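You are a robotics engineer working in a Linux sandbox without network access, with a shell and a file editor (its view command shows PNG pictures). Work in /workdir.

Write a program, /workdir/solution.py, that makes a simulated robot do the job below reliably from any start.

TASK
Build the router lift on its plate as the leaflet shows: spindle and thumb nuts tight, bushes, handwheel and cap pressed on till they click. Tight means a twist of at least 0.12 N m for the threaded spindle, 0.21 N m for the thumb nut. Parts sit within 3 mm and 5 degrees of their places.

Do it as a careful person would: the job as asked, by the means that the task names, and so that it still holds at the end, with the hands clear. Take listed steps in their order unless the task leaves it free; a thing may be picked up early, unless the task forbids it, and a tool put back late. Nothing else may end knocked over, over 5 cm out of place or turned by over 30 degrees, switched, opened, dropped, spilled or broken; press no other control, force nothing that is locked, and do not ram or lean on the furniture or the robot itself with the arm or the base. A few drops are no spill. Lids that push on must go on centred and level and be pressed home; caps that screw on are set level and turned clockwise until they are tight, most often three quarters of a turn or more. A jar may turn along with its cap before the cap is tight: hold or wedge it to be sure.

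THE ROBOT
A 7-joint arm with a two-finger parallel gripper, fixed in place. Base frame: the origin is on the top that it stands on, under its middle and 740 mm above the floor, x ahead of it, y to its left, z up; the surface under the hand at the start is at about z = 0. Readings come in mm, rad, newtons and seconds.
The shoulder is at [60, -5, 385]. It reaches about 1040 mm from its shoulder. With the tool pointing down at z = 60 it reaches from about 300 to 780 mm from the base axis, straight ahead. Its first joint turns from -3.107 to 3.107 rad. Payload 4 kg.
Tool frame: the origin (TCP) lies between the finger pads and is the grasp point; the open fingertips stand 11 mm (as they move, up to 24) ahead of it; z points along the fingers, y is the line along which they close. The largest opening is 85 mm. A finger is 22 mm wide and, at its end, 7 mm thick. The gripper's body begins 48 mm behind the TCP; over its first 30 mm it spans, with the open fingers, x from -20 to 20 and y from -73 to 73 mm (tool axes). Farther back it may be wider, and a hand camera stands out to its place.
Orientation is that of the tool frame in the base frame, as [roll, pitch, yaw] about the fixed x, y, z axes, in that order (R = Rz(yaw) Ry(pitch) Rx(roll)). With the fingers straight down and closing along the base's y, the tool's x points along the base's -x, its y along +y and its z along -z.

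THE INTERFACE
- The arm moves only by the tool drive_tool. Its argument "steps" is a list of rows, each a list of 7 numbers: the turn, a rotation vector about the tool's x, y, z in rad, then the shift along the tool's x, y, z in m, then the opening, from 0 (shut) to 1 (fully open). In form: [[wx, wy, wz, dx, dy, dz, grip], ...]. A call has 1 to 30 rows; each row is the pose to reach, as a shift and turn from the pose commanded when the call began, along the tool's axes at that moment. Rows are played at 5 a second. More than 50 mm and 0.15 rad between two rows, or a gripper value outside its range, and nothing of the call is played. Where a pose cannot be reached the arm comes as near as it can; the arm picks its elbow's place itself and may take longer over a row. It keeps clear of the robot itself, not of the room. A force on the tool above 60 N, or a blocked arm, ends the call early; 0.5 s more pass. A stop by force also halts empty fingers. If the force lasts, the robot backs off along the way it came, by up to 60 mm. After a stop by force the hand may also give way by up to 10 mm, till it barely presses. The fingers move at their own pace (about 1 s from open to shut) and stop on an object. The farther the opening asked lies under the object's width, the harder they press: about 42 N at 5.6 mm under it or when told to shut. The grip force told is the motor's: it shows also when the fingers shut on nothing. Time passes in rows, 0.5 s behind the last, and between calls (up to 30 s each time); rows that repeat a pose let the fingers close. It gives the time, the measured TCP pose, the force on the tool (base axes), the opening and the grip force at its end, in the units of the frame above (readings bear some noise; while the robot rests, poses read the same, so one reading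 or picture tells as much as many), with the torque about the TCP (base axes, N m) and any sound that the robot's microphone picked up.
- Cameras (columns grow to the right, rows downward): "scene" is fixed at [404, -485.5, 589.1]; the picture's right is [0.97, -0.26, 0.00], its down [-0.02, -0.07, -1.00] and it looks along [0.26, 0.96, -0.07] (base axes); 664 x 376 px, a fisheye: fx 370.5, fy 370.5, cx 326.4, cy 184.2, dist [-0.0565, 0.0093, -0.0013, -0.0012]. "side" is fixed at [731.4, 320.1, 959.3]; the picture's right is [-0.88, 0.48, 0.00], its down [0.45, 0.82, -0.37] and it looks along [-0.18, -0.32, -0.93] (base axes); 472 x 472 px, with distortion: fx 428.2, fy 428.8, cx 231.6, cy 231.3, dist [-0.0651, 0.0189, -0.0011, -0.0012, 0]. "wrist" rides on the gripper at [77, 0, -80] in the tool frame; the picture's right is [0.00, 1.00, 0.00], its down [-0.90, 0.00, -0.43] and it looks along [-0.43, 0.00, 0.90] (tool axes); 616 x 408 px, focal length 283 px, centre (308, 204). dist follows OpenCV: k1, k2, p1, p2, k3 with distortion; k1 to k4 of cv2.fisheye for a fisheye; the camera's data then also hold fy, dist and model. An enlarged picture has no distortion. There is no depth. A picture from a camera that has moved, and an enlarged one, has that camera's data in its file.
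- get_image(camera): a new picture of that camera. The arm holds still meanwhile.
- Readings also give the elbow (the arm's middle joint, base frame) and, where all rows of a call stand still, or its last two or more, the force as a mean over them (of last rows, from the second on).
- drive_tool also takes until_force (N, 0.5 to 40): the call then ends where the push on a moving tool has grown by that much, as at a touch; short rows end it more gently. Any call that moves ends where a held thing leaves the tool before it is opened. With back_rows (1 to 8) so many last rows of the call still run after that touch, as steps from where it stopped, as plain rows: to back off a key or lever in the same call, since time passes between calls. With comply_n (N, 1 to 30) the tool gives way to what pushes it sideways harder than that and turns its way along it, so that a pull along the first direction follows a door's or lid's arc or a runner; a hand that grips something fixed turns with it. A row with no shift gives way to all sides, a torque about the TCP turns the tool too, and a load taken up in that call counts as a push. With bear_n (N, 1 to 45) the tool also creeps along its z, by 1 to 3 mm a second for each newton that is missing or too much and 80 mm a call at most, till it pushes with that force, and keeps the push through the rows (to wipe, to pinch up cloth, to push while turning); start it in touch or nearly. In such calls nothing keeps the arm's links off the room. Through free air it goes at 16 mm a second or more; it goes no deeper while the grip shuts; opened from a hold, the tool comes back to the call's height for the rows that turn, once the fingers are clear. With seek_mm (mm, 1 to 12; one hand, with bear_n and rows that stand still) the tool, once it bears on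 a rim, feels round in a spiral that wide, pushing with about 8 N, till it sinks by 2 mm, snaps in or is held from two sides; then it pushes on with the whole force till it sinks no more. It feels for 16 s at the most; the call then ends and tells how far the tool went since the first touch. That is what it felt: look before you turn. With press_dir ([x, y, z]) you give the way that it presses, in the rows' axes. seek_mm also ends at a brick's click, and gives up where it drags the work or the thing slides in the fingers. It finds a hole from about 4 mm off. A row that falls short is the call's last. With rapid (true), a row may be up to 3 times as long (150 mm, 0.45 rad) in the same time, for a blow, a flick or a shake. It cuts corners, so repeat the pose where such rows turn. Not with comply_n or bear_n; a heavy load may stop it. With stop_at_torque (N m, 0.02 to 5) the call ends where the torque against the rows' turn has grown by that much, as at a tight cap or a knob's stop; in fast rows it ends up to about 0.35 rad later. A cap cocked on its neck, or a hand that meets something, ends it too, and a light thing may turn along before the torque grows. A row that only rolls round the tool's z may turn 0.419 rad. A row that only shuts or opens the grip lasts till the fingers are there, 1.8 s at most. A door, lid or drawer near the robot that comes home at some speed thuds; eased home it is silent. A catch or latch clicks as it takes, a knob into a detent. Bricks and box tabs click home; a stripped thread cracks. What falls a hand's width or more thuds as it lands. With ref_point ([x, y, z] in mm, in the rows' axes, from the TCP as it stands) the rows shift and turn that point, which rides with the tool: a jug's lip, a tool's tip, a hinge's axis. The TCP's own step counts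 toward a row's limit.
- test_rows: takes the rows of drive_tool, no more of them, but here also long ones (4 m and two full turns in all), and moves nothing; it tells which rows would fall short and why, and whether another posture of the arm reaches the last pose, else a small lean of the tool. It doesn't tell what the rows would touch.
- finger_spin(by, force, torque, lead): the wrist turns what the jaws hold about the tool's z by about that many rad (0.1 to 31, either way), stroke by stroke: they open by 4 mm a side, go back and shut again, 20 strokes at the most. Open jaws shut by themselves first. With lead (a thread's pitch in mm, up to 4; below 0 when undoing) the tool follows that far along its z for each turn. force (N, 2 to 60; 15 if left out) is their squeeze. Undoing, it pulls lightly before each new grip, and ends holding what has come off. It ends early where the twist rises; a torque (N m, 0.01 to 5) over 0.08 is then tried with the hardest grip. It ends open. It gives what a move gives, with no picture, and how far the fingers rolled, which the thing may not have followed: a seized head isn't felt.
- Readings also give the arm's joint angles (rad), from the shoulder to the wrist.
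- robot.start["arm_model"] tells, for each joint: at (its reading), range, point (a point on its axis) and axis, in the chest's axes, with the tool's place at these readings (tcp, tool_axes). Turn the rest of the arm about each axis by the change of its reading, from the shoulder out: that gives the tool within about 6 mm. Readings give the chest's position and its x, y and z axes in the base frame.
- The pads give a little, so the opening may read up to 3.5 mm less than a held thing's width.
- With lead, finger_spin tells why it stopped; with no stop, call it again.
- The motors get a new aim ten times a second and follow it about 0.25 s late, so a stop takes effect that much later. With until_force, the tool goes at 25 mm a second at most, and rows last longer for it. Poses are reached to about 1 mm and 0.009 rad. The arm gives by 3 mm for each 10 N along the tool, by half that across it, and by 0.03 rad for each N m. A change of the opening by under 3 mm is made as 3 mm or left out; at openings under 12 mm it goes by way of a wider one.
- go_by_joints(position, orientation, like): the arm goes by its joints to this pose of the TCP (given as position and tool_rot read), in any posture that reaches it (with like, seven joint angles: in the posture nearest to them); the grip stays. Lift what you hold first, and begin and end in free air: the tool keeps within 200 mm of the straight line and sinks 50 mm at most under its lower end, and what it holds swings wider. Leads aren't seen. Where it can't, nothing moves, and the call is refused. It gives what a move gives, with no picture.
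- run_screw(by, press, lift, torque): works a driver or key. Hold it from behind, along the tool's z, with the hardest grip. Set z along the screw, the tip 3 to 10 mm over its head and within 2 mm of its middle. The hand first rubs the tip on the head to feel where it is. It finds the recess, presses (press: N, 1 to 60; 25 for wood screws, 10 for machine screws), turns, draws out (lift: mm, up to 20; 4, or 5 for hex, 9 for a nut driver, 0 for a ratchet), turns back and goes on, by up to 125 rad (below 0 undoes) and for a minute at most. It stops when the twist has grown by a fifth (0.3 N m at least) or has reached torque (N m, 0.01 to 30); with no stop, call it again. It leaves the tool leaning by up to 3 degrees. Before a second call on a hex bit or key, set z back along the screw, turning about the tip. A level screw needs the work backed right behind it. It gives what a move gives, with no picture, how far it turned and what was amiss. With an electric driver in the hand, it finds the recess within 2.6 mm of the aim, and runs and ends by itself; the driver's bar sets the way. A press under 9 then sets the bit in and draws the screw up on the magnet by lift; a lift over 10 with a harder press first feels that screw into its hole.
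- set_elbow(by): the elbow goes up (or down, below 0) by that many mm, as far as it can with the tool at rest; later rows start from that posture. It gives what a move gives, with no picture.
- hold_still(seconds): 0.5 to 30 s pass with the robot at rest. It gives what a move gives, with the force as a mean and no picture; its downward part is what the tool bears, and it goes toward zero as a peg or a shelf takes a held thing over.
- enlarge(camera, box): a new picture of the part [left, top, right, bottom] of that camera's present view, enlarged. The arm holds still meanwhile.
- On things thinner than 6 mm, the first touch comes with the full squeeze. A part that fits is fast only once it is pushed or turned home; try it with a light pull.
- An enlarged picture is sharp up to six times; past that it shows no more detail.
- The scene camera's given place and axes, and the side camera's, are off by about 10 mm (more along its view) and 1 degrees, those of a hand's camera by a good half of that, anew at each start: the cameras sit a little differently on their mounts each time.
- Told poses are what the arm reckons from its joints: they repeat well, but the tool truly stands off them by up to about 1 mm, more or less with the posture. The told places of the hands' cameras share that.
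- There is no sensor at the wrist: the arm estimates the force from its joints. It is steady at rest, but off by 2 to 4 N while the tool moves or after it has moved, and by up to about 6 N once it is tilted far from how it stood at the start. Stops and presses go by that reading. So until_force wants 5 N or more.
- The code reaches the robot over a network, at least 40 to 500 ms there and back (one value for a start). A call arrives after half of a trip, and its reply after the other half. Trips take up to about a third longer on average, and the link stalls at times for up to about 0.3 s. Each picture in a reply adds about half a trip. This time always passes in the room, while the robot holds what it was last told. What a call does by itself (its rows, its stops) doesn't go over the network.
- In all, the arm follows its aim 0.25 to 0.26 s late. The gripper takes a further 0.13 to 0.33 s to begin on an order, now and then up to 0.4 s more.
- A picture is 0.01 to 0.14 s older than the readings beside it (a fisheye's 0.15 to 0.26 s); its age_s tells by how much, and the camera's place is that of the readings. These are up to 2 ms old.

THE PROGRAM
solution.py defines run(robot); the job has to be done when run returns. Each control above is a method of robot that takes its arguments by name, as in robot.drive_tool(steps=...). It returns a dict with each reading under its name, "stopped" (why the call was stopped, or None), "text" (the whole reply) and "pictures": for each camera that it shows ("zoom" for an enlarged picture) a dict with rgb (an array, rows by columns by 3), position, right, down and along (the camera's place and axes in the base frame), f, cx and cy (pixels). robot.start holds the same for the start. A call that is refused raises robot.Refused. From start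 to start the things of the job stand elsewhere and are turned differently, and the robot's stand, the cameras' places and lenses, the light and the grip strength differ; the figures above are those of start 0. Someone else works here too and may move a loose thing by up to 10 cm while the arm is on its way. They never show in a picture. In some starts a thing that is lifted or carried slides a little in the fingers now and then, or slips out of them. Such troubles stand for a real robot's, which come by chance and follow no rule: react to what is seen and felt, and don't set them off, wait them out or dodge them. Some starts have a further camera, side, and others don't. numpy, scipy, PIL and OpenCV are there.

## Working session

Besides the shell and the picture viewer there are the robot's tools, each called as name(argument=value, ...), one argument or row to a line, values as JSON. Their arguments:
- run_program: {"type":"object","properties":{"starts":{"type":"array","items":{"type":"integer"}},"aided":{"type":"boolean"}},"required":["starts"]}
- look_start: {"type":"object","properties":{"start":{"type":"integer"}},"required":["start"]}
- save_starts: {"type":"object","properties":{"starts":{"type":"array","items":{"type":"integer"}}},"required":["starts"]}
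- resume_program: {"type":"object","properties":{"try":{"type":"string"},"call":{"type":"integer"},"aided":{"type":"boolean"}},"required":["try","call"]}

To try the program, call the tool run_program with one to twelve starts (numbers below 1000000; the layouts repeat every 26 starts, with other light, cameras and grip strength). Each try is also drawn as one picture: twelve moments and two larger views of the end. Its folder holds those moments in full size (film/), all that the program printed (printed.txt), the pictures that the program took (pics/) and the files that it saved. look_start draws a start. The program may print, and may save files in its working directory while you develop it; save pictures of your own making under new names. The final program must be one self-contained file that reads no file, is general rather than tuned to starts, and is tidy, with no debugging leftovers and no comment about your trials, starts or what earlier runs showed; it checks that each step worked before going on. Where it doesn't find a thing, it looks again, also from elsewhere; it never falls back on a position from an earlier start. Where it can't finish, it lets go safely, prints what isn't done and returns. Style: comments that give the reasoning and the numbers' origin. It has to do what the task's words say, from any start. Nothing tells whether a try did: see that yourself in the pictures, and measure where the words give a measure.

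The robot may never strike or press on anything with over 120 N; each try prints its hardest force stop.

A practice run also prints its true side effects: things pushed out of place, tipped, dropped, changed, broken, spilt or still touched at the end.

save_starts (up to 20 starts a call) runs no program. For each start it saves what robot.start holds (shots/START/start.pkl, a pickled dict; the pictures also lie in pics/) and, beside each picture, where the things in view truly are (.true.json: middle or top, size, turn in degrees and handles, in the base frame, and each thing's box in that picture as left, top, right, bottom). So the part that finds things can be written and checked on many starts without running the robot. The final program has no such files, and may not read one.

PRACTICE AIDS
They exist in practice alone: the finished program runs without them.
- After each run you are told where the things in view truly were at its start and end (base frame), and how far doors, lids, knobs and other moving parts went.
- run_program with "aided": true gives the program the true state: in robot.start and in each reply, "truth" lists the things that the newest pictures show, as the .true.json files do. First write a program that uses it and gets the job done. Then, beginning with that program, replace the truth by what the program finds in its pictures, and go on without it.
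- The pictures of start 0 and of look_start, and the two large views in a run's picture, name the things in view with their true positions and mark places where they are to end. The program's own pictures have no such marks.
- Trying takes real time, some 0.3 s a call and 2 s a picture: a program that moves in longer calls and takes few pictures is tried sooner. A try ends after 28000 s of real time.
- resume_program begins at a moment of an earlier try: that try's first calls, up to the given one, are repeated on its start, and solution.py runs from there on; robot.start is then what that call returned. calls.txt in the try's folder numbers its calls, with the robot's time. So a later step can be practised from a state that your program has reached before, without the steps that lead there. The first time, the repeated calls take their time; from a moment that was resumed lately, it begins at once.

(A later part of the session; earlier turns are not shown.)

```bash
        start, end = (within_reach(at_height(pose, height)) for pose in (arm.aim, goal))
        rise, fall = (within_reach(at_height(pose, min(pose[2, 3] + 30, height))) for pose in (arm.aim, goal))
        # The last joint can't go all the way round: it is at zero with the camera outward.
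        roll = arm.joints[6] + wrap(heading(start) - outward(start[:, 3]) - arm.joints[6])
        turn = wrap(heading(end) - outward(end[:, 3])) - roll + wrap(outward(end[:, 3]) - outward(start[:, 3]))
        unturned = end @ frame(turn=end[2, :3] * -turn)
        across = [between(start, unturned, k / 4) for k in (1, 2, 3)]
        across = [within_reach(pose @ frame(turn=pose[2, :3] * turn * k / 4)) for k, pose in enumerate(across, 1)]
        arm.move(rise, start, *across, end, fall, goal, step=40 if self.hold is None else 30)
        if self.hold is None and abs(arm.joints[2]) > 0.4:
            arm.call("set_elbow", by=80)      # screwing leaves it swung out to the side

    def look_height(self, point):
        """Near the leaflet, the fingers stay above its top."""
        near_leaflet = apply(inverse(self.plate), point)[1] > 10
        return self.board + LEAFLET_TOP + 35 if near_leaflet else self.skyline + 42

    def go_above(self, point, height=None):
        """Brings the camera over a point. A lean of 0.3 rad shows 100 mm on every side of it."""
        poses = []
        for lean in leans(0.3):
            tilt = tool_down((0, 0, 0), outward(point), lean)
            spot = point - apply(tilt, self.arm.mount[:3, 3])
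            poses.append(at_height(shift(*spot) @ tilt, height or self.look_height(point)))
        self.travel(next((pose for pose in poses if reachable(pose) and -0.11 < lean_of(pose)), within_reach(poses[0])))

    def go_beside(self, point, yaw):
        """Brings the camera to the side of a point that `yaw` points to, 33 degrees from overhead."""
        height = self.look_height(point + 150 * level(yaw))
        spot = point + (0.65 * (height + 80 - point[2]) - 77) * level(yaw)
        self.travel(within_reach(tool_down((*spot[:2], height), yaw)))

    def fit_standing(self, view, thing, guess, span, views=()):
        """A thing whose height and tilt are known, within `span` of a guess, as (share, pose)."""
        turn = 0.03 if thing.is_bar else 0
        axes = shift(*centre_of(thing, guess))
        pose = sweep(view, thing, guess, (span, span, 0, 0, 0, turn), 0.5 if thing.is_bar else 0.3, axes)
        pose = refine([view, *views], thing, pose, (2, 2, 0.3, 0, 0, turn), axes=axes)
        note("sight " + thing.name, view, thing, pose, view.share(thing, pose), (inverse(guess) @ pose)[:3, 3])
        return view.share(thing, pose), pose

    def look_at_top(self, thing, pose, margin):
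        points = apply(pose, thing.hull)
        return self.arm.look(points[points[:, 2] > points[:, 2].max() - 40], margin)

    def sight(self, thing, guess):
        """The pose of a thing that stands within 6 mm of a guess, seen from above; else None."""
        self.go_above(apply(guess, (0, 0, thing.height)))
        self.overhead = self.look_at_top(thing, guess, 9)
        share, pose = self.fit_standing(self.overhead, thing, guess, 6)
        return pose if share > 0.45 else None

    def search(self):
        """Looks for the part in any attitude, in ever wider rings of 100 mm patches round the place
        where it was last known to be."""
        part, near = self.part, centre_of(self.part, self.where)
        self.arm.opening = FULL_OPENING
        for ring in range(5):
            cells = [(i, j) for i in range(-ring, ring + 1) for j in range(-ring, ring + 1)[::1 if i % 2 else -1]
                     if ring in (abs(i), abs(j))]
            spots = [np.r_[near[:2], self.board] + self.plate[:3, :2] @ cell * 100 for cell in cells]
            found = [candidate for spot in spots if 230 < np.linalg.norm(spot[:2] - SHOULDER[:2]) + 50 < 950
                     for candidate in self.scan_patch(spot)]
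            for _, guess in sorted(found, key=first, reverse=True)[:4]:
                pose = self.inspect(guess)
                if pose is not None:
                    return pose
        raise Trouble("it is nowhere to be seen")

    def scan_patch(self, spot):
        """Likely poses of the part within 50 mm of a spot, as (score, pose)."""
        part = self.part
        self.go_above(spot, self.board + LEAFLET_TOP + 35)
        view = self.arm.look(spot[None], 70 + np.hypot(part.radius, part.height / 2))
        # It may lie on the board, or on any level of the lift that has been built so far.
        on_lift = np.linalg.norm((spot - self.place[:3, 3])[:2]) < 110
        floors = np.arange(self.step.mouth, 15, -25) if on_lift else []
        found = []
        for floor in (0, *floors):
            # A pose is scanned in the plane at half its height, and in four parts of the patch,
            # as it looks different from each.
            middle = min(part.radius, part.height / 2)
            attitudes = [shift(*-centre_of(part, pose) * (1, 1, 0)) @ shift(z=-lowest(part, pose) - middle) @ pose
                         for pose in part.attitudes()]
            for x, y in ((-27, -27), (-27, 27), (27, -27), (27, 27)):
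                found += scan(view, part, attitudes, spot + (x, y, floor + middle), 29, 1.0, 1)
        twins = [centre_of(thing, pose) for thing, pose in self.others if abs(thing.radius - part.radius) < 2]
        best = []
        for score, pose in sorted(found, key=first, reverse=True):
            pixels = view.project(np.array([centre_of(part, pose)] + twins + [centre_of(part, p) for _, p in best]))
            if np.linalg.norm(pixels[1:] - pixels[0], axis=1).min(initial=99) > 6 * view.pixels_per_mm([spot]):
                best.append((score, pose))
        note("patch", view, part, best[0][1] if best else None, [round(score, 2) for score, _ in best[:5]])
        return best[:3]

    def inspect(self, guess):
        """The part's pose from two close looks, if it is the part that lies there; else None."""
        arm, part = self.arm, self.part
        centre = centre_of(part, guess)
        self.go_above(centre)
        above = self.overhead = arm.look(apply(guess, part.hull), 12)
        axes = shift(*centre[:2], apply(guess, part.hull)[:, 2].max())
        doubts = (4, 4, 15, 0.15, 0.15, 0.15)
        seen = sweep(above, part, guess, (8, 8, 0, 0, 0, 0.04), 0.6, axes)
        seen = refine([above], part, seen, doubts, (1.5, 1, 0.6, 0.4), axes=axes)
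        note("above", above, part, seen, above.share(part, seen))
        if above.share(part, seen) < 0.4:
            return None
        # The second look is from the side on which the lift doesn't hide it.
        away = centre - self.on_plate(0, 60)[:3, 3]
        self.go_beside(centre, max(outward(centre) + np.array([-1.4, 1.4]), key=lambda yaw: level(yaw) @ away))
        beside = arm.look(np.vstack([apply(shift(z=z) @ seen, part.hull) for z in (-15, 15)]), 8)
        fits = []
        for pose in [seen] + ([] if part.either_way else [flipped(part, seen)]):
            pose = sweep(beside, part, pose, (0, 0, 25, 0.15, 0.15, 0), 0.8, axes)
            pose = refine([above, beside], part, pose, doubts, (1.5, 1, 0.6, 0.4, 0.3), axes=axes)
            fits.append((above.share(part, pose) + beside.share(part, pose), pose))
        shares, pose = max(fits, key=first)
        note("beside", beside, part, pose, [fit[0] for fit in fits], apply(inverse(self.plate), centre_of(part, pose)), tilt_of(pose))
        return self.settled(pose) if shares > 1.0 else None

    def settled(self, pose):
        """A pose that was seen, mended by what is known: things stand square, and on a floor."""
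        part = self.part
        if part.either_way and (pose[2, 2] < -0.5 or pose[2, 2] < 0.5 and pose[:3, 2] @ level(self.along) < 0):
            pose = flipped(part, pose)
        if slant(pose) < 0.06 and part.height < 40:
            axes = shift(*centre_of(part, pose))
            pose = axes @ frame(turn=np.cross(pose[:3, 2], UP * np.sign(pose[2, 2]))) @ inverse(axes) @ pose
        above = lowest(part, pose) - self.board - np.array([0, -BOARD_Z, PLATE_TOP, self.step.kit[2]])
        nearest = min(above, key=abs)
        return shift(z=-nearest) @ pose if abs(nearest) < 1.8 else pose

    def plan_grasp(self, pose):
        """How to take the part as it lies."""
        part, centre = self.part, centre_of(self.part, pose)
        floors = [] if self.in_kit(pose) else [(UP, lowest(part, pose) + 0.7)]
        # The fingers close level and across its axis; the hand comes from the side of its top.
        yaw = np.arctan2(-pose[1, 2], -pose[0, 2]) if slant(pose) > 0.12 else self.along + np.pi
        at_spare = np.linalg.norm((centre - self.on_plate(*SPARE)[:3, 3])[:2]) < 40
        if at_spare and tilt_of(pose) > 0.9 and abs(wrap(yaw - self.along - np.pi)) < 0.6:
            next_up = -level(yaw)
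            floors.append((next_up, (apply(pose, part.hull) @ next_up).min() + 1))
            return grasp(part, pose, tool_down((0, 0, 0), yaw, LEAN_FORWARDS), floors)
        if tilt_of(pose) < 0.9:
            floors.append(band_floor(part, pose))
        if part.is_bar or slant(pose) > 0.12:
            yaws = (heading(pose) if part.is_bar else yaw) + np.array([0, np.pi])
        else:
            yaws = outward(centre) + np.arange(-5, 6) * 0.4
        options = []
        for yaw in yaws:
            off = abs(wrap(yaw - outward(centre)))
            for lean in leans(part.lean):
                if all(reachable(tool_down(centre + (0, 0, z), yaw, lean)) for z in (10, part.height / 2 + 50)):
                    grip = grasp(part, pose, tool_down((0, 0, 0), yaw, lean), floors)
                    room = min(clearance(grip, part.width + 14, self.obstacles), 12)
                    options.append((room - off - 5 * abs(lean - part.lean) - 20 * (off > 2.7), grip))
                    break
        if not options:
            raise Trouble("it lies out of reach")
        return max(options, key=first)[1]

    def in_kit(self, pose):
        return np.linalg.norm(pose[:3, 3] - self.kit[:3, 3]) < 5 and slant(pose) < 0.1

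    def pick(self, pose):
        """Takes the part and lifts it off its peg."""
        arm, part = self.arm, self.part
        grip = self.plan_grasp(pose)
        depth = apply(pose, part.hull)[:, 2].max() - apply(grip, (0, 0, fingertip(part.width)))[2]
        depth += PAD_HALF * abs(grip[2, 0])
        arm.opening = min(part.width + 14, FULL_OPENING)
        ready = shift(z=depth + 20) @ grip
        if self.in_kit(pose):
            self.travel(ready)
        else:
            self.travel(within_reach(at_height(ready, max(ready[2, 3], self.skyline + 40))))
            if arm.feel(ready, 5, 12):
                raise Trouble("something is in the hand's way")
        # A last look: it may have been moved meanwhile.
        share, seen = self.fit_standing(self.look_at_top(part, pose, 6), part, pose, 3, [self.overhead])
        if share < 0.35:
            raise Trouble("it is no longer where it was seen")
        grip = (seen @ inverse(pose) if part.is_bar else shift(*(seen - pose)[:3, 3])) @ grip
        arm.move(shift(z=depth + 4) @ grip)
        if arm.feel(grip, 3):
            if arm.pose[2, 3] > grip[2, 3] + 2:
                raise Trouble("the fingers met something")
            arm.move(shift(z=fingertip(part.width) - fingertip(arm.opening) + 0.5) @ arm.aim)
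        arm.set_opening(0)
        note("gripped", None, None, None, arm.width, arm.reply["gripper_force"], lean_of(grip), depth)
        if arm.width < part.thinnest - 4:
            raise Trouble("the fingers shut on nothing")
        # The pads square it and bring it to their middle.
        hold = inverse(arm.pose) @ seen
        middle = apply(hold, (*part.middle, np.mean(part.band)))
        across = hold[:3, 1] * np.sign(hold[1, 1]) if part.is_bar else (0, 1, 0) - hold[:3, 2] * hold[1, 2]
        self.hold = frame(middle * (1, 0, 1), np.cross(across, (0, 1, 0))) @ shift(*-middle) @ hold
        self.taken_at, arm.dropped = arm.aim, False
        arm.move(shift(z=32) @ arm.aim, step=8)

    def upright_lean(self):
        """The tool's lean at which the held part stands upright."""
        return np.arctan2(self.hold[0, 2], -self.hold[2, 2])

    def foot(self):
        return (self.arm.pose @ self.hold)[2, 3] - self.board

    def release(self):
        self.where = self.arm.pose @ self.hold
        self.hold = None
        self.arm.set_opening(self.part.width + 10)

    def lower_and_release(self, goal):
        """Sets the held part down, at a pose of the tool or where it touches first."""
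        self.travel(shift(z=30) @ goal)
        self.arm.feel(shift(z=-4) @ goal, 1.5, 5)
        self.release()
        self.arm.move(shift(z=30) @ self.arm.aim, step=8)

    def set_aside(self):
        """Sets the held part on the spare spot, as near to upright as the tool may lean. The arm
        then reaches in from the plate's +x side, and a lying part's top points there."""
        options = [(abs(tilt), tilt, wrap(self.upright_lean() + tilt)) for tilt in np.array([0, 1, -1, 2]) * np.pi / 2]
        _, tilt, lean = min(one for one in options if LEAN_BACK - 0.15 < one[2] < LEAN_FORWARDS)
        backwards = lean > 0.3 or lean > -0.3 and tilt > 0
        goal = tool_down((0, 0, 0), self.along + np.pi * backwards, max(lean, LEAN_BACK))
        pose = goal @ self.hold
        foot = np.r_[centre_of(self.part, pose)[:2], lowest(self.part, pose)]
        self.lower_and_release(shift(*(self.on_plate(*SPARE)[:3, 3] - foot)) @ goal)

    def let_go(self):
        """After trouble: puts a part that is still held back where it was, and opens."""
        arm = self.arm
        if self.hold is not None and not arm.dropped and arm.width > self.part.thinnest - 4:
            try:
                self.lower_and_release(self.taken_at)
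            except Trouble:
                pass
        if self.hold is not None:
            self.release()
        arm.set_opening(max(arm.opening, self.part.width + 10))


# ---------------------------------------------------------------- building


class Builder(Hand):
    """Puts the parts in their places and makes them fast."""

    def tool_for(self, target):
        """The tool's pose that stands the held part on a target. Towards the ends of the row the
        hand turns outwards by 45 degrees, which keeps it off both the row and the router's hole."""
        if self.part.is_bar:
            poses = [target @ spin(turn) @ inverse(self.hold) for turn in (0, np.pi)[:1 + self.part.either_way]]
            return min(poses, key=lambda pose: abs(wrap(heading(pose) - outward(pose[:, 3]))))
        tilt = tool_down((0, 0, 0), self.work_yaw(), self.upright_lean())
        return shift(*(target[:3, 3] - apply(tilt, self.hold[:3, 3]))) @ tilt

    def work_yaw(self):
        return self.front + np.sign(self.step.x) * np.pi / 4

    def line_up(self, mouth):
        """Holds the part over and behind the mouth, where the camera sees both: how the part sits
        in the fingers, as it may have slid, and where the mouth is, which is returned."""
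        arm, part, guide = self.arm, self.part, self.step.guide
        back = 0 if part.is_bar else part.radius + guide.bore_radius + 3
        self.travel(self.tool_for(shift(*(20 * UP - back * level(self.work_yaw()))) @ mouth))
        views = [arm.look(apply(arm.pose @ self.hold, part.hull), 9)]
        guess = views[0].tool @ self.hold
        axes = frame(apply(guess, (*part.middle, np.mean(part.band))), views[0].tool[:3, :3])
        doubts = (3, 0.7, 3, 0.02 if part.is_bar else 0.01, 0.1, 0.02 if part.is_bar else 0)
        fits = []
        for spans, pitch in (((4, 1, 4, 0, 0.04, 0), 0.5), ((10, 1, 10, 0, 0.25, 0), 1.0)):
            pose = sweep(views[0], part, guess, spans, pitch, axes)
            pose = refine(views, part, pose, doubts, (1.5, 1, 0.6, 0.4, 0.3), guess, axes)
            fits.append((views[0].share(part, pose), pose))
        share, pose = max(fits, key=first)
        note("held " + part.name, views[0], part, pose, [fit[0] for fit in fits], (inverse(axes) @ pose @ inverse(guess) @ axes)[:3, 3], turn_of(inverse(axes) @ pose @ inverse(guess) @ axes), arm.width)
        if share < 0.35:
            raise Trouble("it doesn't show in the fingers")
        if not part.is_bar:
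            rim = circle(guide.bore_radius, 0).points
            views.append(arm.look(np.vstack([apply(mouth, rim), pose[:3, 3]]), 9))
            pose = refine(views, part, pose, doubts, (0.4, 0.3), guess, axes)
            share, seen = self.fit_standing(views[1], guide, mouth @ shift(z=-guide.height), 5)
            if share > 0.4:
                mouth = shift(*(seen - mouth)[:2, 3]) @ mouth
        self.hold = inverse(views[0].tool) @ pose
        return mouth

    def is_down(self, height):
        """Whether the held part has got down to a height, or the fingertips to where they would then be."""
        tips = apply(self.arm.pose, (0, 0, fingertip(self.part.width)))[2] - PAD_HALF * abs(self.arm.pose[2, 0])
        return min(self.foot(), tips - self.board - self.part.band[0]) < height + 1.1

    def insert(self):
        """Brings the held part in at the mouth and down to its rest."""
        arm, step = self.arm, self.step
        mouth = self.on_plate(step.x, 0, step.mouth)
        for _ in range(3):
            mouth = self.line_up(mouth)
            arm.move(self.tool_for(shift(z=20) @ mouth), self.tool_for(shift(z=4) @ shift(*np.r_[INJECT(self), 0]) @ mouth), step=15)
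            # The mouth slowly, and the rest of the way along the guide, which may lean a little.
            touched = arm.feel(shift(z=-min(11, step.mouth + 6 - step.rest)) @ arm.aim, 1.3)
            note("entry", None, None, None, touched, self.foot(), (arm.pose @ self.hold)[:2, 3] - mouth[:2, 3], arm.reply["ft_force"])
            for _ in range(3):
                if not touched:
                    touched = arm.feel(self.tool_for(self.on_plate(step.x, 0, step.rest - 1.5)), 3, 10)
                    note("down", None, None, None, touched, self.foot(), arm.reply["ft_force"])
                if self.is_down(step.rest):
                    return mouth
                stuck = self.foot()
                arm.seek()
                note("seek", None, None, None, stuck, self.foot(), (arm.pose @ self.hold)[:2, 3] - mouth[:2, 3], arm.reply["ft_force"])
                if self.foot() > stuck - 0.7:
                    break
                touched = self.is_down(step.rest)
        raise Trouble("it finds no way in")

    def press(self, axis):
        """Presses the part home with the fingertips, till it clicks. Push fits take up to 30 N."""
        arm, opening = self.arm, self.step.press
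        top = np.r_[axis[:2], self.place[2, 3] + self.part.height + fingertip(opening)]
        ready = tool_down(top + 10 * UP, self.work_yaw())
        self.hand_over(shift(z=12) @ ready, opening)
        for force in (30, 40, 45):
            if arm.clicked:
                return
            arm.move(ready, step=10)
            arm.feel(shift(z=-10 - 0.5 * force) @ ready, 1.2, force)
            note("press", None, None, None, arm.pose[2, 3] - top[2], arm.reply["ft_force"], arm.clicked)
            arm.move(ready, step=5)
        if not arm.clicked:
            raise Trouble("it doesn't click")

    def hand_over(self, goal, opening):
        """Takes the empty hand to a pose over the work: straight, if it is just letting go there."""
        arm = self.arm
        if np.linalg.norm((arm.aim - goal)[:2, 3]) < 25:
            arm.move(at_height(arm.aim, goal[2, 3] + 5), step=10)
            arm.opening = opening
            arm.move(goal)
        else:
            arm.opening = opening
            self.travel(goal)

    def start_thread(self):
        """Turns a part that is held off the tool's axis a quarter turn about its own, so that its
        thread holds it while the hand grips anew."""
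        arm, pitch = self.arm, self.step.thread.pitch
        axis, start = shift(*(arm.aim @ self.hold)[:3, 3]), shift(z=-1) @ arm.aim
        arm.play([axis @ shift(z=-pitch * turn / (2 * np.pi)) @ spin(-turn) @ inverse(axis) @ start
                  for turn in np.arange(0, 1.6, 0.1)])

    def screw(self, pose):
        """Turns the part, which stands at this pose, clockwise till it is tight."""
        arm, part, (pitch, least) = self.arm, self.part, self.step.thread
        if self.hold is None:
            grip = grasp(part, pose, tool_down((0, 0, 0), self.work_yaw()), [band_floor(part, pose)])
            self.hand_over(shift(z=part.height - part.band[0] + 8) @ grip, part.width + 14)
            if arm.feel(grip, 3) and arm.pose[2, 3] > grip[2, 3] + 2:
                raise Trouble("the fingers met something")
        self.hold, self.where = None, pose
        for _ in range(6):
            reply = arm.call("finger_spin", by=31, force=40, torque=1.4 * least, lead=pitch)
            arm.opening = arm.width
            note("spun", None, None, None, reply["stopped"], arm.pose[2, 3], reply["fingers rolled"])
            reached = re.search(r"about ([\d.]+) N m", reply["stopped"] or "")
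            if "torque asked for" in (reply["stopped"] or "") or reached and float(reached[1]) > 1.2 * least:
                return
        raise Trouble("it doesn't get tight")

    def is_seated(self):
        """Looks from the side, where its height shows, and if need be from two more."""
        part, place = self.part, self.place
        for turn in (0, 0.8, -0.8):
            self.go_beside(centre_of(part, place), self.front + turn)
            view = self.look_at_top(part, place, 10)
            pose = sweep(view, part, place, (1, 1, 6, 0, 0, 0), 0.4)
            pose = refine([view], part, pose, (0.5, 0.5, 4, 0, 0, 0.02 if part.is_bar else 0), prior=place)
            off = (inverse(place) @ pose)[:3, 3]
            note("seated " + part.name, view, part, pose, view.share(part, pose), off)
            if view.share(part, pose) > 0.35 and abs(off[2]) < 2:
                return True
        return False

    def straighten_rod(self, x):
        """The rods have play in their bosses, and tightening the spindle leans them. Shutting the
        fingers on a rod's top at its true place stands it up, so that the bridge finds it."""
        place = self.on_plate(x, 0, 10)
        for _ in range(3):
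            rod = self.sight(ROD, place)
            if rod is None or np.linalg.norm((rod - place)[:2, 3]) < 1.1:
                return
            yaw = np.arctan2(*(rod - place)[1::-1, 3]) + np.pi / 2
            yaw = min(yaw, yaw + np.pi, key=lambda angle: abs(wrap(angle - self.front)))
            grip = tool_down(apply(place, (0, 0, ROD.height - 8 + fingertip(ROD.width))), yaw)
            self.arm.opening = 30
            self.travel(shift(z=16) @ grip)
            self.arm.feel(grip, 3)
            self.arm.set_opening(0)
            self.arm.set_opening(30)

    def ready_for_bridge(self):
        """The bridge goes over both studs with 0.6 mm to spare, and the plate has play in its
        fixture: takes the plate's pose anew from the studs, and stands the rods up."""
        studs = [self.sight(STUD, self.on_plate(x)) for x in (-STUD_X, STUD_X)]
        if all(stud is not None for stud in studs):
            left, right = (stud[:3, 3] for stud in studs)
            note("studs", None, None, None, (left + right) / 2 - self.plate[:3, 3], np.arctan2(*(right - left)[1::-1]) - self.along)
            self.plate = frame((*((left + right) / 2)[:2], self.board), (0, 0, np.arctan2(*(right - left)[1::-1])))
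        self.straighten_rod(-ROD_X)
        self.straighten_rod(ROD_X)

    def attempt(self, pose):
        """One go with the part that lies at this pose. Tells whether it is in its place and fast."""
        step, part = self.step, self.part
        off = (inverse(self.place) @ pose)[:3, 3]
        is_on = np.linalg.norm(off[:2]) < 2.5 and tilt_of(pose) < 0.05 and off[2] < step.rest - step.seat + 2.5
        if not is_on or not (step.press is not None or step.thread) and off[2] > 2:
            self.pick(pose)
            lean = self.upright_lean()
            # A long part can't stand on the board, so it goes in however it is held.
            if not (LEAN_BACK - 0.15 if part.height > 100 else -0.35) < lean < 0.8:
                self.set_aside()
                return False
            mouth = self.insert()
            pose = at_height(mouth, self.board + self.foot())
            askew = abs(self.upright_lean()) > 0.03 or abs(self.hold[0, 3]) > 1.2
            if step.thread and askew and abs(lean) < 0.35:
                self.start_thread()
            if not step.thread or askew:
                self.release()
            if step.thread and abs(lean) >= 0.35:
                return False
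        if step.thread:
            self.screw(pose)
        elif step.press is not None:
            self.press(pose[:3, 3])
        self.where = self.place
        return self.is_seated()

    def install(self, number):
        """Does one step. Whatever goes amiss, the part is looked for anew and the step taken up
        from how it lies; standing up a fallen part takes up to five of these rounds."""
        self.begin(number)
        if self.part is BRIDGE:
            self.ready_for_bridge()
        trouble, pose = "it doesn't sit in its place", self.sight(self.part, self.kit)
        for _ in range(12):
            try:
                self.where = self.search() if pose is None else pose
                if self.attempt(self.where):
                    return
            except Trouble as reason:
                say("TROUBLE", reason)
                trouble = reason
                self.let_go()
            pose = None
        raise Trouble(trouble)
EOF
python3 - <<'EOF'
p='/workdir/dev/p1_base.py'; s=open(p).read()
s=s.replace('''def at_height(pose, z):''','''def lean_of(tool):
    return np.arcsin(tool[2, 0])


def at_height(pose, z):''')
open(p,'w').write(s)
p='/workdir/dev/p4_parts.py'; s=open(p).read()
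s=s.replace("middle, is_bar = (0, 0), False","middle, lean, is_bar = (0, 0), 0.0, False")
s=s.replace("""        self.width = 2 * self.radius_at(np.mean(band))
""","""        self.width = 2 * self.radius_at(np.mean(band))
        self.thinnest = min(self.width, self.height)
        self.bore_radius = self.radius if bore is None or self.radius < 9 else bore[0]
""")
s=s.replace("def __init__(self, name, top, middle, width, band, either_way):","def __init__(self, name, top, middle, width, band, either_way, lean=0.0):")
s=s.replace("""        self.either_way, self.height = either_way, top.points[0, 2]
""","""        self.either_way, self.lean, self.height = either_way, lean, top.points[0, 2]
        self.thinnest, self.bore_radius = width, 11
""")
s=s.replace("either_way=False)\nBRIDGE","either_way=False, lean=0.15)\nBRIDGE")
open(p,'w').write(s)
EOF
cat > dbg.py <<'EOF'


import pickle, time
np.set_printoptions(suppress=True, precision=3, linewidth=200)
LOG = []
CALLS = [0]
LOGF = None
def say(*a):
    global LOGF
    if LOGF is None: LOGF = open('log.txt', 'w')
    print(*a, file=LOGF, flush=True)
def note(tag, view=None, thing=None, pose=None, *values):
    k = len(LOG)
    say(f"[{k}] c{CALLS[0]} {tag}", *[np.round(v, 3) if not isinstance(v, (str, bool, np.bool_, type(None))) else v for v in values])
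    item = dict(tag=tag, values=values, pose=pose)
    if view is not None:
        item.update(jpg=cv2.imencode('.jpg', view.rgb, [cv2.IMWRITE_JPEG_QUALITY, 97, cv2.IMWRITE_JPEG_SAMPLING_FACTOR, cv2.IMWRITE_JPEG_SAMPLING_FACTOR_444])[1], tool=view.tool, camera=view.camera, focal=view.focal, centre=view.centre,
                    px=None if pose is None else view.project(apply(pose, view.outline_of(thing, pose).points)))
    LOG.append(item)
def dump():
    pickle.dump(LOG, open('log.pkl', 'wb'))
def INJECT(b): return np.zeros(2)
class Counter:
    def __init__(s, robot, n=0): s._r = robot; s.n = n; s.start = robot.start; s.Refused = robot.Refused
    def __getattr__(s, name):
        f = getattr(s._r, name)
        def g(**kw):
            s.n += 1; CALLS[0] = s.n; r = f(**kw)
            t = r.get('text', '')
            for ln in t.split('\n'):
                if ln and ln.split(':')[0] not in ('time_s','position','tool_rot','ft_force','torque','grip_width','gripper_force','joint angles','elbow','chest position','chest axes',"joints allow a turn about the tool's z of",'taken','mean force','truth') and 'times; it has' not in ln and 'mean force' not in ln and "on the row's line" not in ln:
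                    say(f'   <{s.n} {name}> {ln}', r.get('joint angles', ''))
            return r
        return g
def setup(robot, state=None):
    arm = Arm(robot)
    if state is None:
        arm.move(at_height(arm.pose, 430))
        plate = calibrate(arm, find_plate(arm))
    else:
        plate, arm.mount = map(np.array, state); arm.opening = arm.width
    say('STATE', (plate.round(6).tolist(), arm.mount.round(6).tolist()), 'call', robot.n)
    return arm, Builder(arm, plate)
def steps(robot, arm, b, ks):
    t0=time.time()
    try:
        for k in ks:
            say('STEP',k,STEPS[k].part.name,'call',robot.n,'t',arm.reply['time_s'],'real',round(time.time()-t0))
            b.install(k)
        arm.move(at_height(arm.aim,330)); note('end',arm.look())
        print('DONE')
    except Trouble as e: print('FAILED',k,STEPS[k].part.name,e)
    finally: dump()
EOF
cat > t9.py <<'EOF'
def run(robot):
    robot=Counter(robot)
    arm,b=setup(robot)
    steps(robot,arm,b,range(20))
EOF
./mk.sh t9.py; grep -h "stopped\|stop" /workdir/runs/017_start9/log.txt | cut -c1-200| sed 's/<[0-9]* //; s/\[.*//' | sort | uniq -c | sort -rn | head; grep -h "<" /workdir/runs/01[67]*/log.txt | sed 's/<[0-9]* //; s/\[.*//; s/[0-9.]\+/N/g' | sort | uniq -c | sort -rn | head -20
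```

```text
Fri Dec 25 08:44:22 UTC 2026
      3    finger_spin> stopped: the twist at the wrist rose to the torque asked for 
     32    finger_spin> strokes: N 
     32    finger_spin> fingers rolled: N 
     16    drive_tool> heard: snap 
     12    finger_spin> stopped: the twist at the wrist rose to the torque asked for 
      4    set_elbow> out of reach, approached as far as the arm can: row N 
      1    drive_tool> stopped in row N: the held thing left the tool; the commanded pose is now the measured one 
```

```bash
cd /workdir/dev; for s in 4 5 6 9; do grep -h "spun\|strokes" /workdir/runs/017_start$s/log.txt | sed 's/the twist.*asked for/TIGHT/; s/.*strokes: \([0-9]*\).*/(\1)/; s/.*spun//' | tr '\n' ' '; echo; done; grep -rh "spun\|finger_spin>" /workdir/runs/01[0-5]*/{log,printed}.txt 2>/dev/null | cut -c1-150 | tail -30
```

```text
(6)  None 24.674 16.93 (5)  TIGHT 19.756 8.308 (6)  None 135.692 16.057 (5)  None 134.39 12.566 (6)  TIGHT 133.289 9.652 (6)  None 135.223 17.628 (5)  None 133.528 12.566 (5)  TIGHT 131.321 7.522 
(6)  None 23.212 17.104 (5)  TIGHT 19.3 7.854 (6)  None 135.677 16.232 (5)  None 132.666 12.392 (5)  TIGHT 131.464 8.988 (6)  None 135.506 17.802 (5)  None 131.91 12.566 (5)  TIGHT 128.715 7.819 
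(6)  None 23.83 16.93 (5)  TIGHT 19.92 8.308 (6)  None 135.384 16.057 (5)  None 133.082 12.566 (5)  TIGHT 131.874 8.762 (6)  None 136.445 17.628 (5)  None 133.643 12.566 (5)  TIGHT 132.447 7.418 
(6)  None 25.255 16.93 (5)  TIGHT 22.091 8.308 (6)  None 134.665 16.057 (5)  None 133.669 12.566 (6)  TIGHT 133.379 9.442 (6)  None 134.784 17.628 (5)  None 134.284 12.566 (5)  TIGHT 133.593 8.098 
   <18 finger_spin> fingers rolled: 12.601
   <18 finger_spin> strokes: 5
[8] spun
   <20 finger_spin> fingers rolled: 12.601
   <20 finger_spin> strokes: 5
[9] spun
   <22 finger_spin> fingers rolled: 12.601
   <22 finger_spin> strokes: 5
[10] spun
   <2 finger_spin> fingers rolled: 6.301
   <2 finger_spin> strokes: 3
   <3 finger_spin> fingers rolled: 6.301
   <3 finger_spin> strokes: 3
   <2 finger_spin> fingers rolled: 12.566
   <2 finger_spin> strokes: 6
   <2 finger_spin> stopped: the twist at the wrist rose to the torque asked for
```

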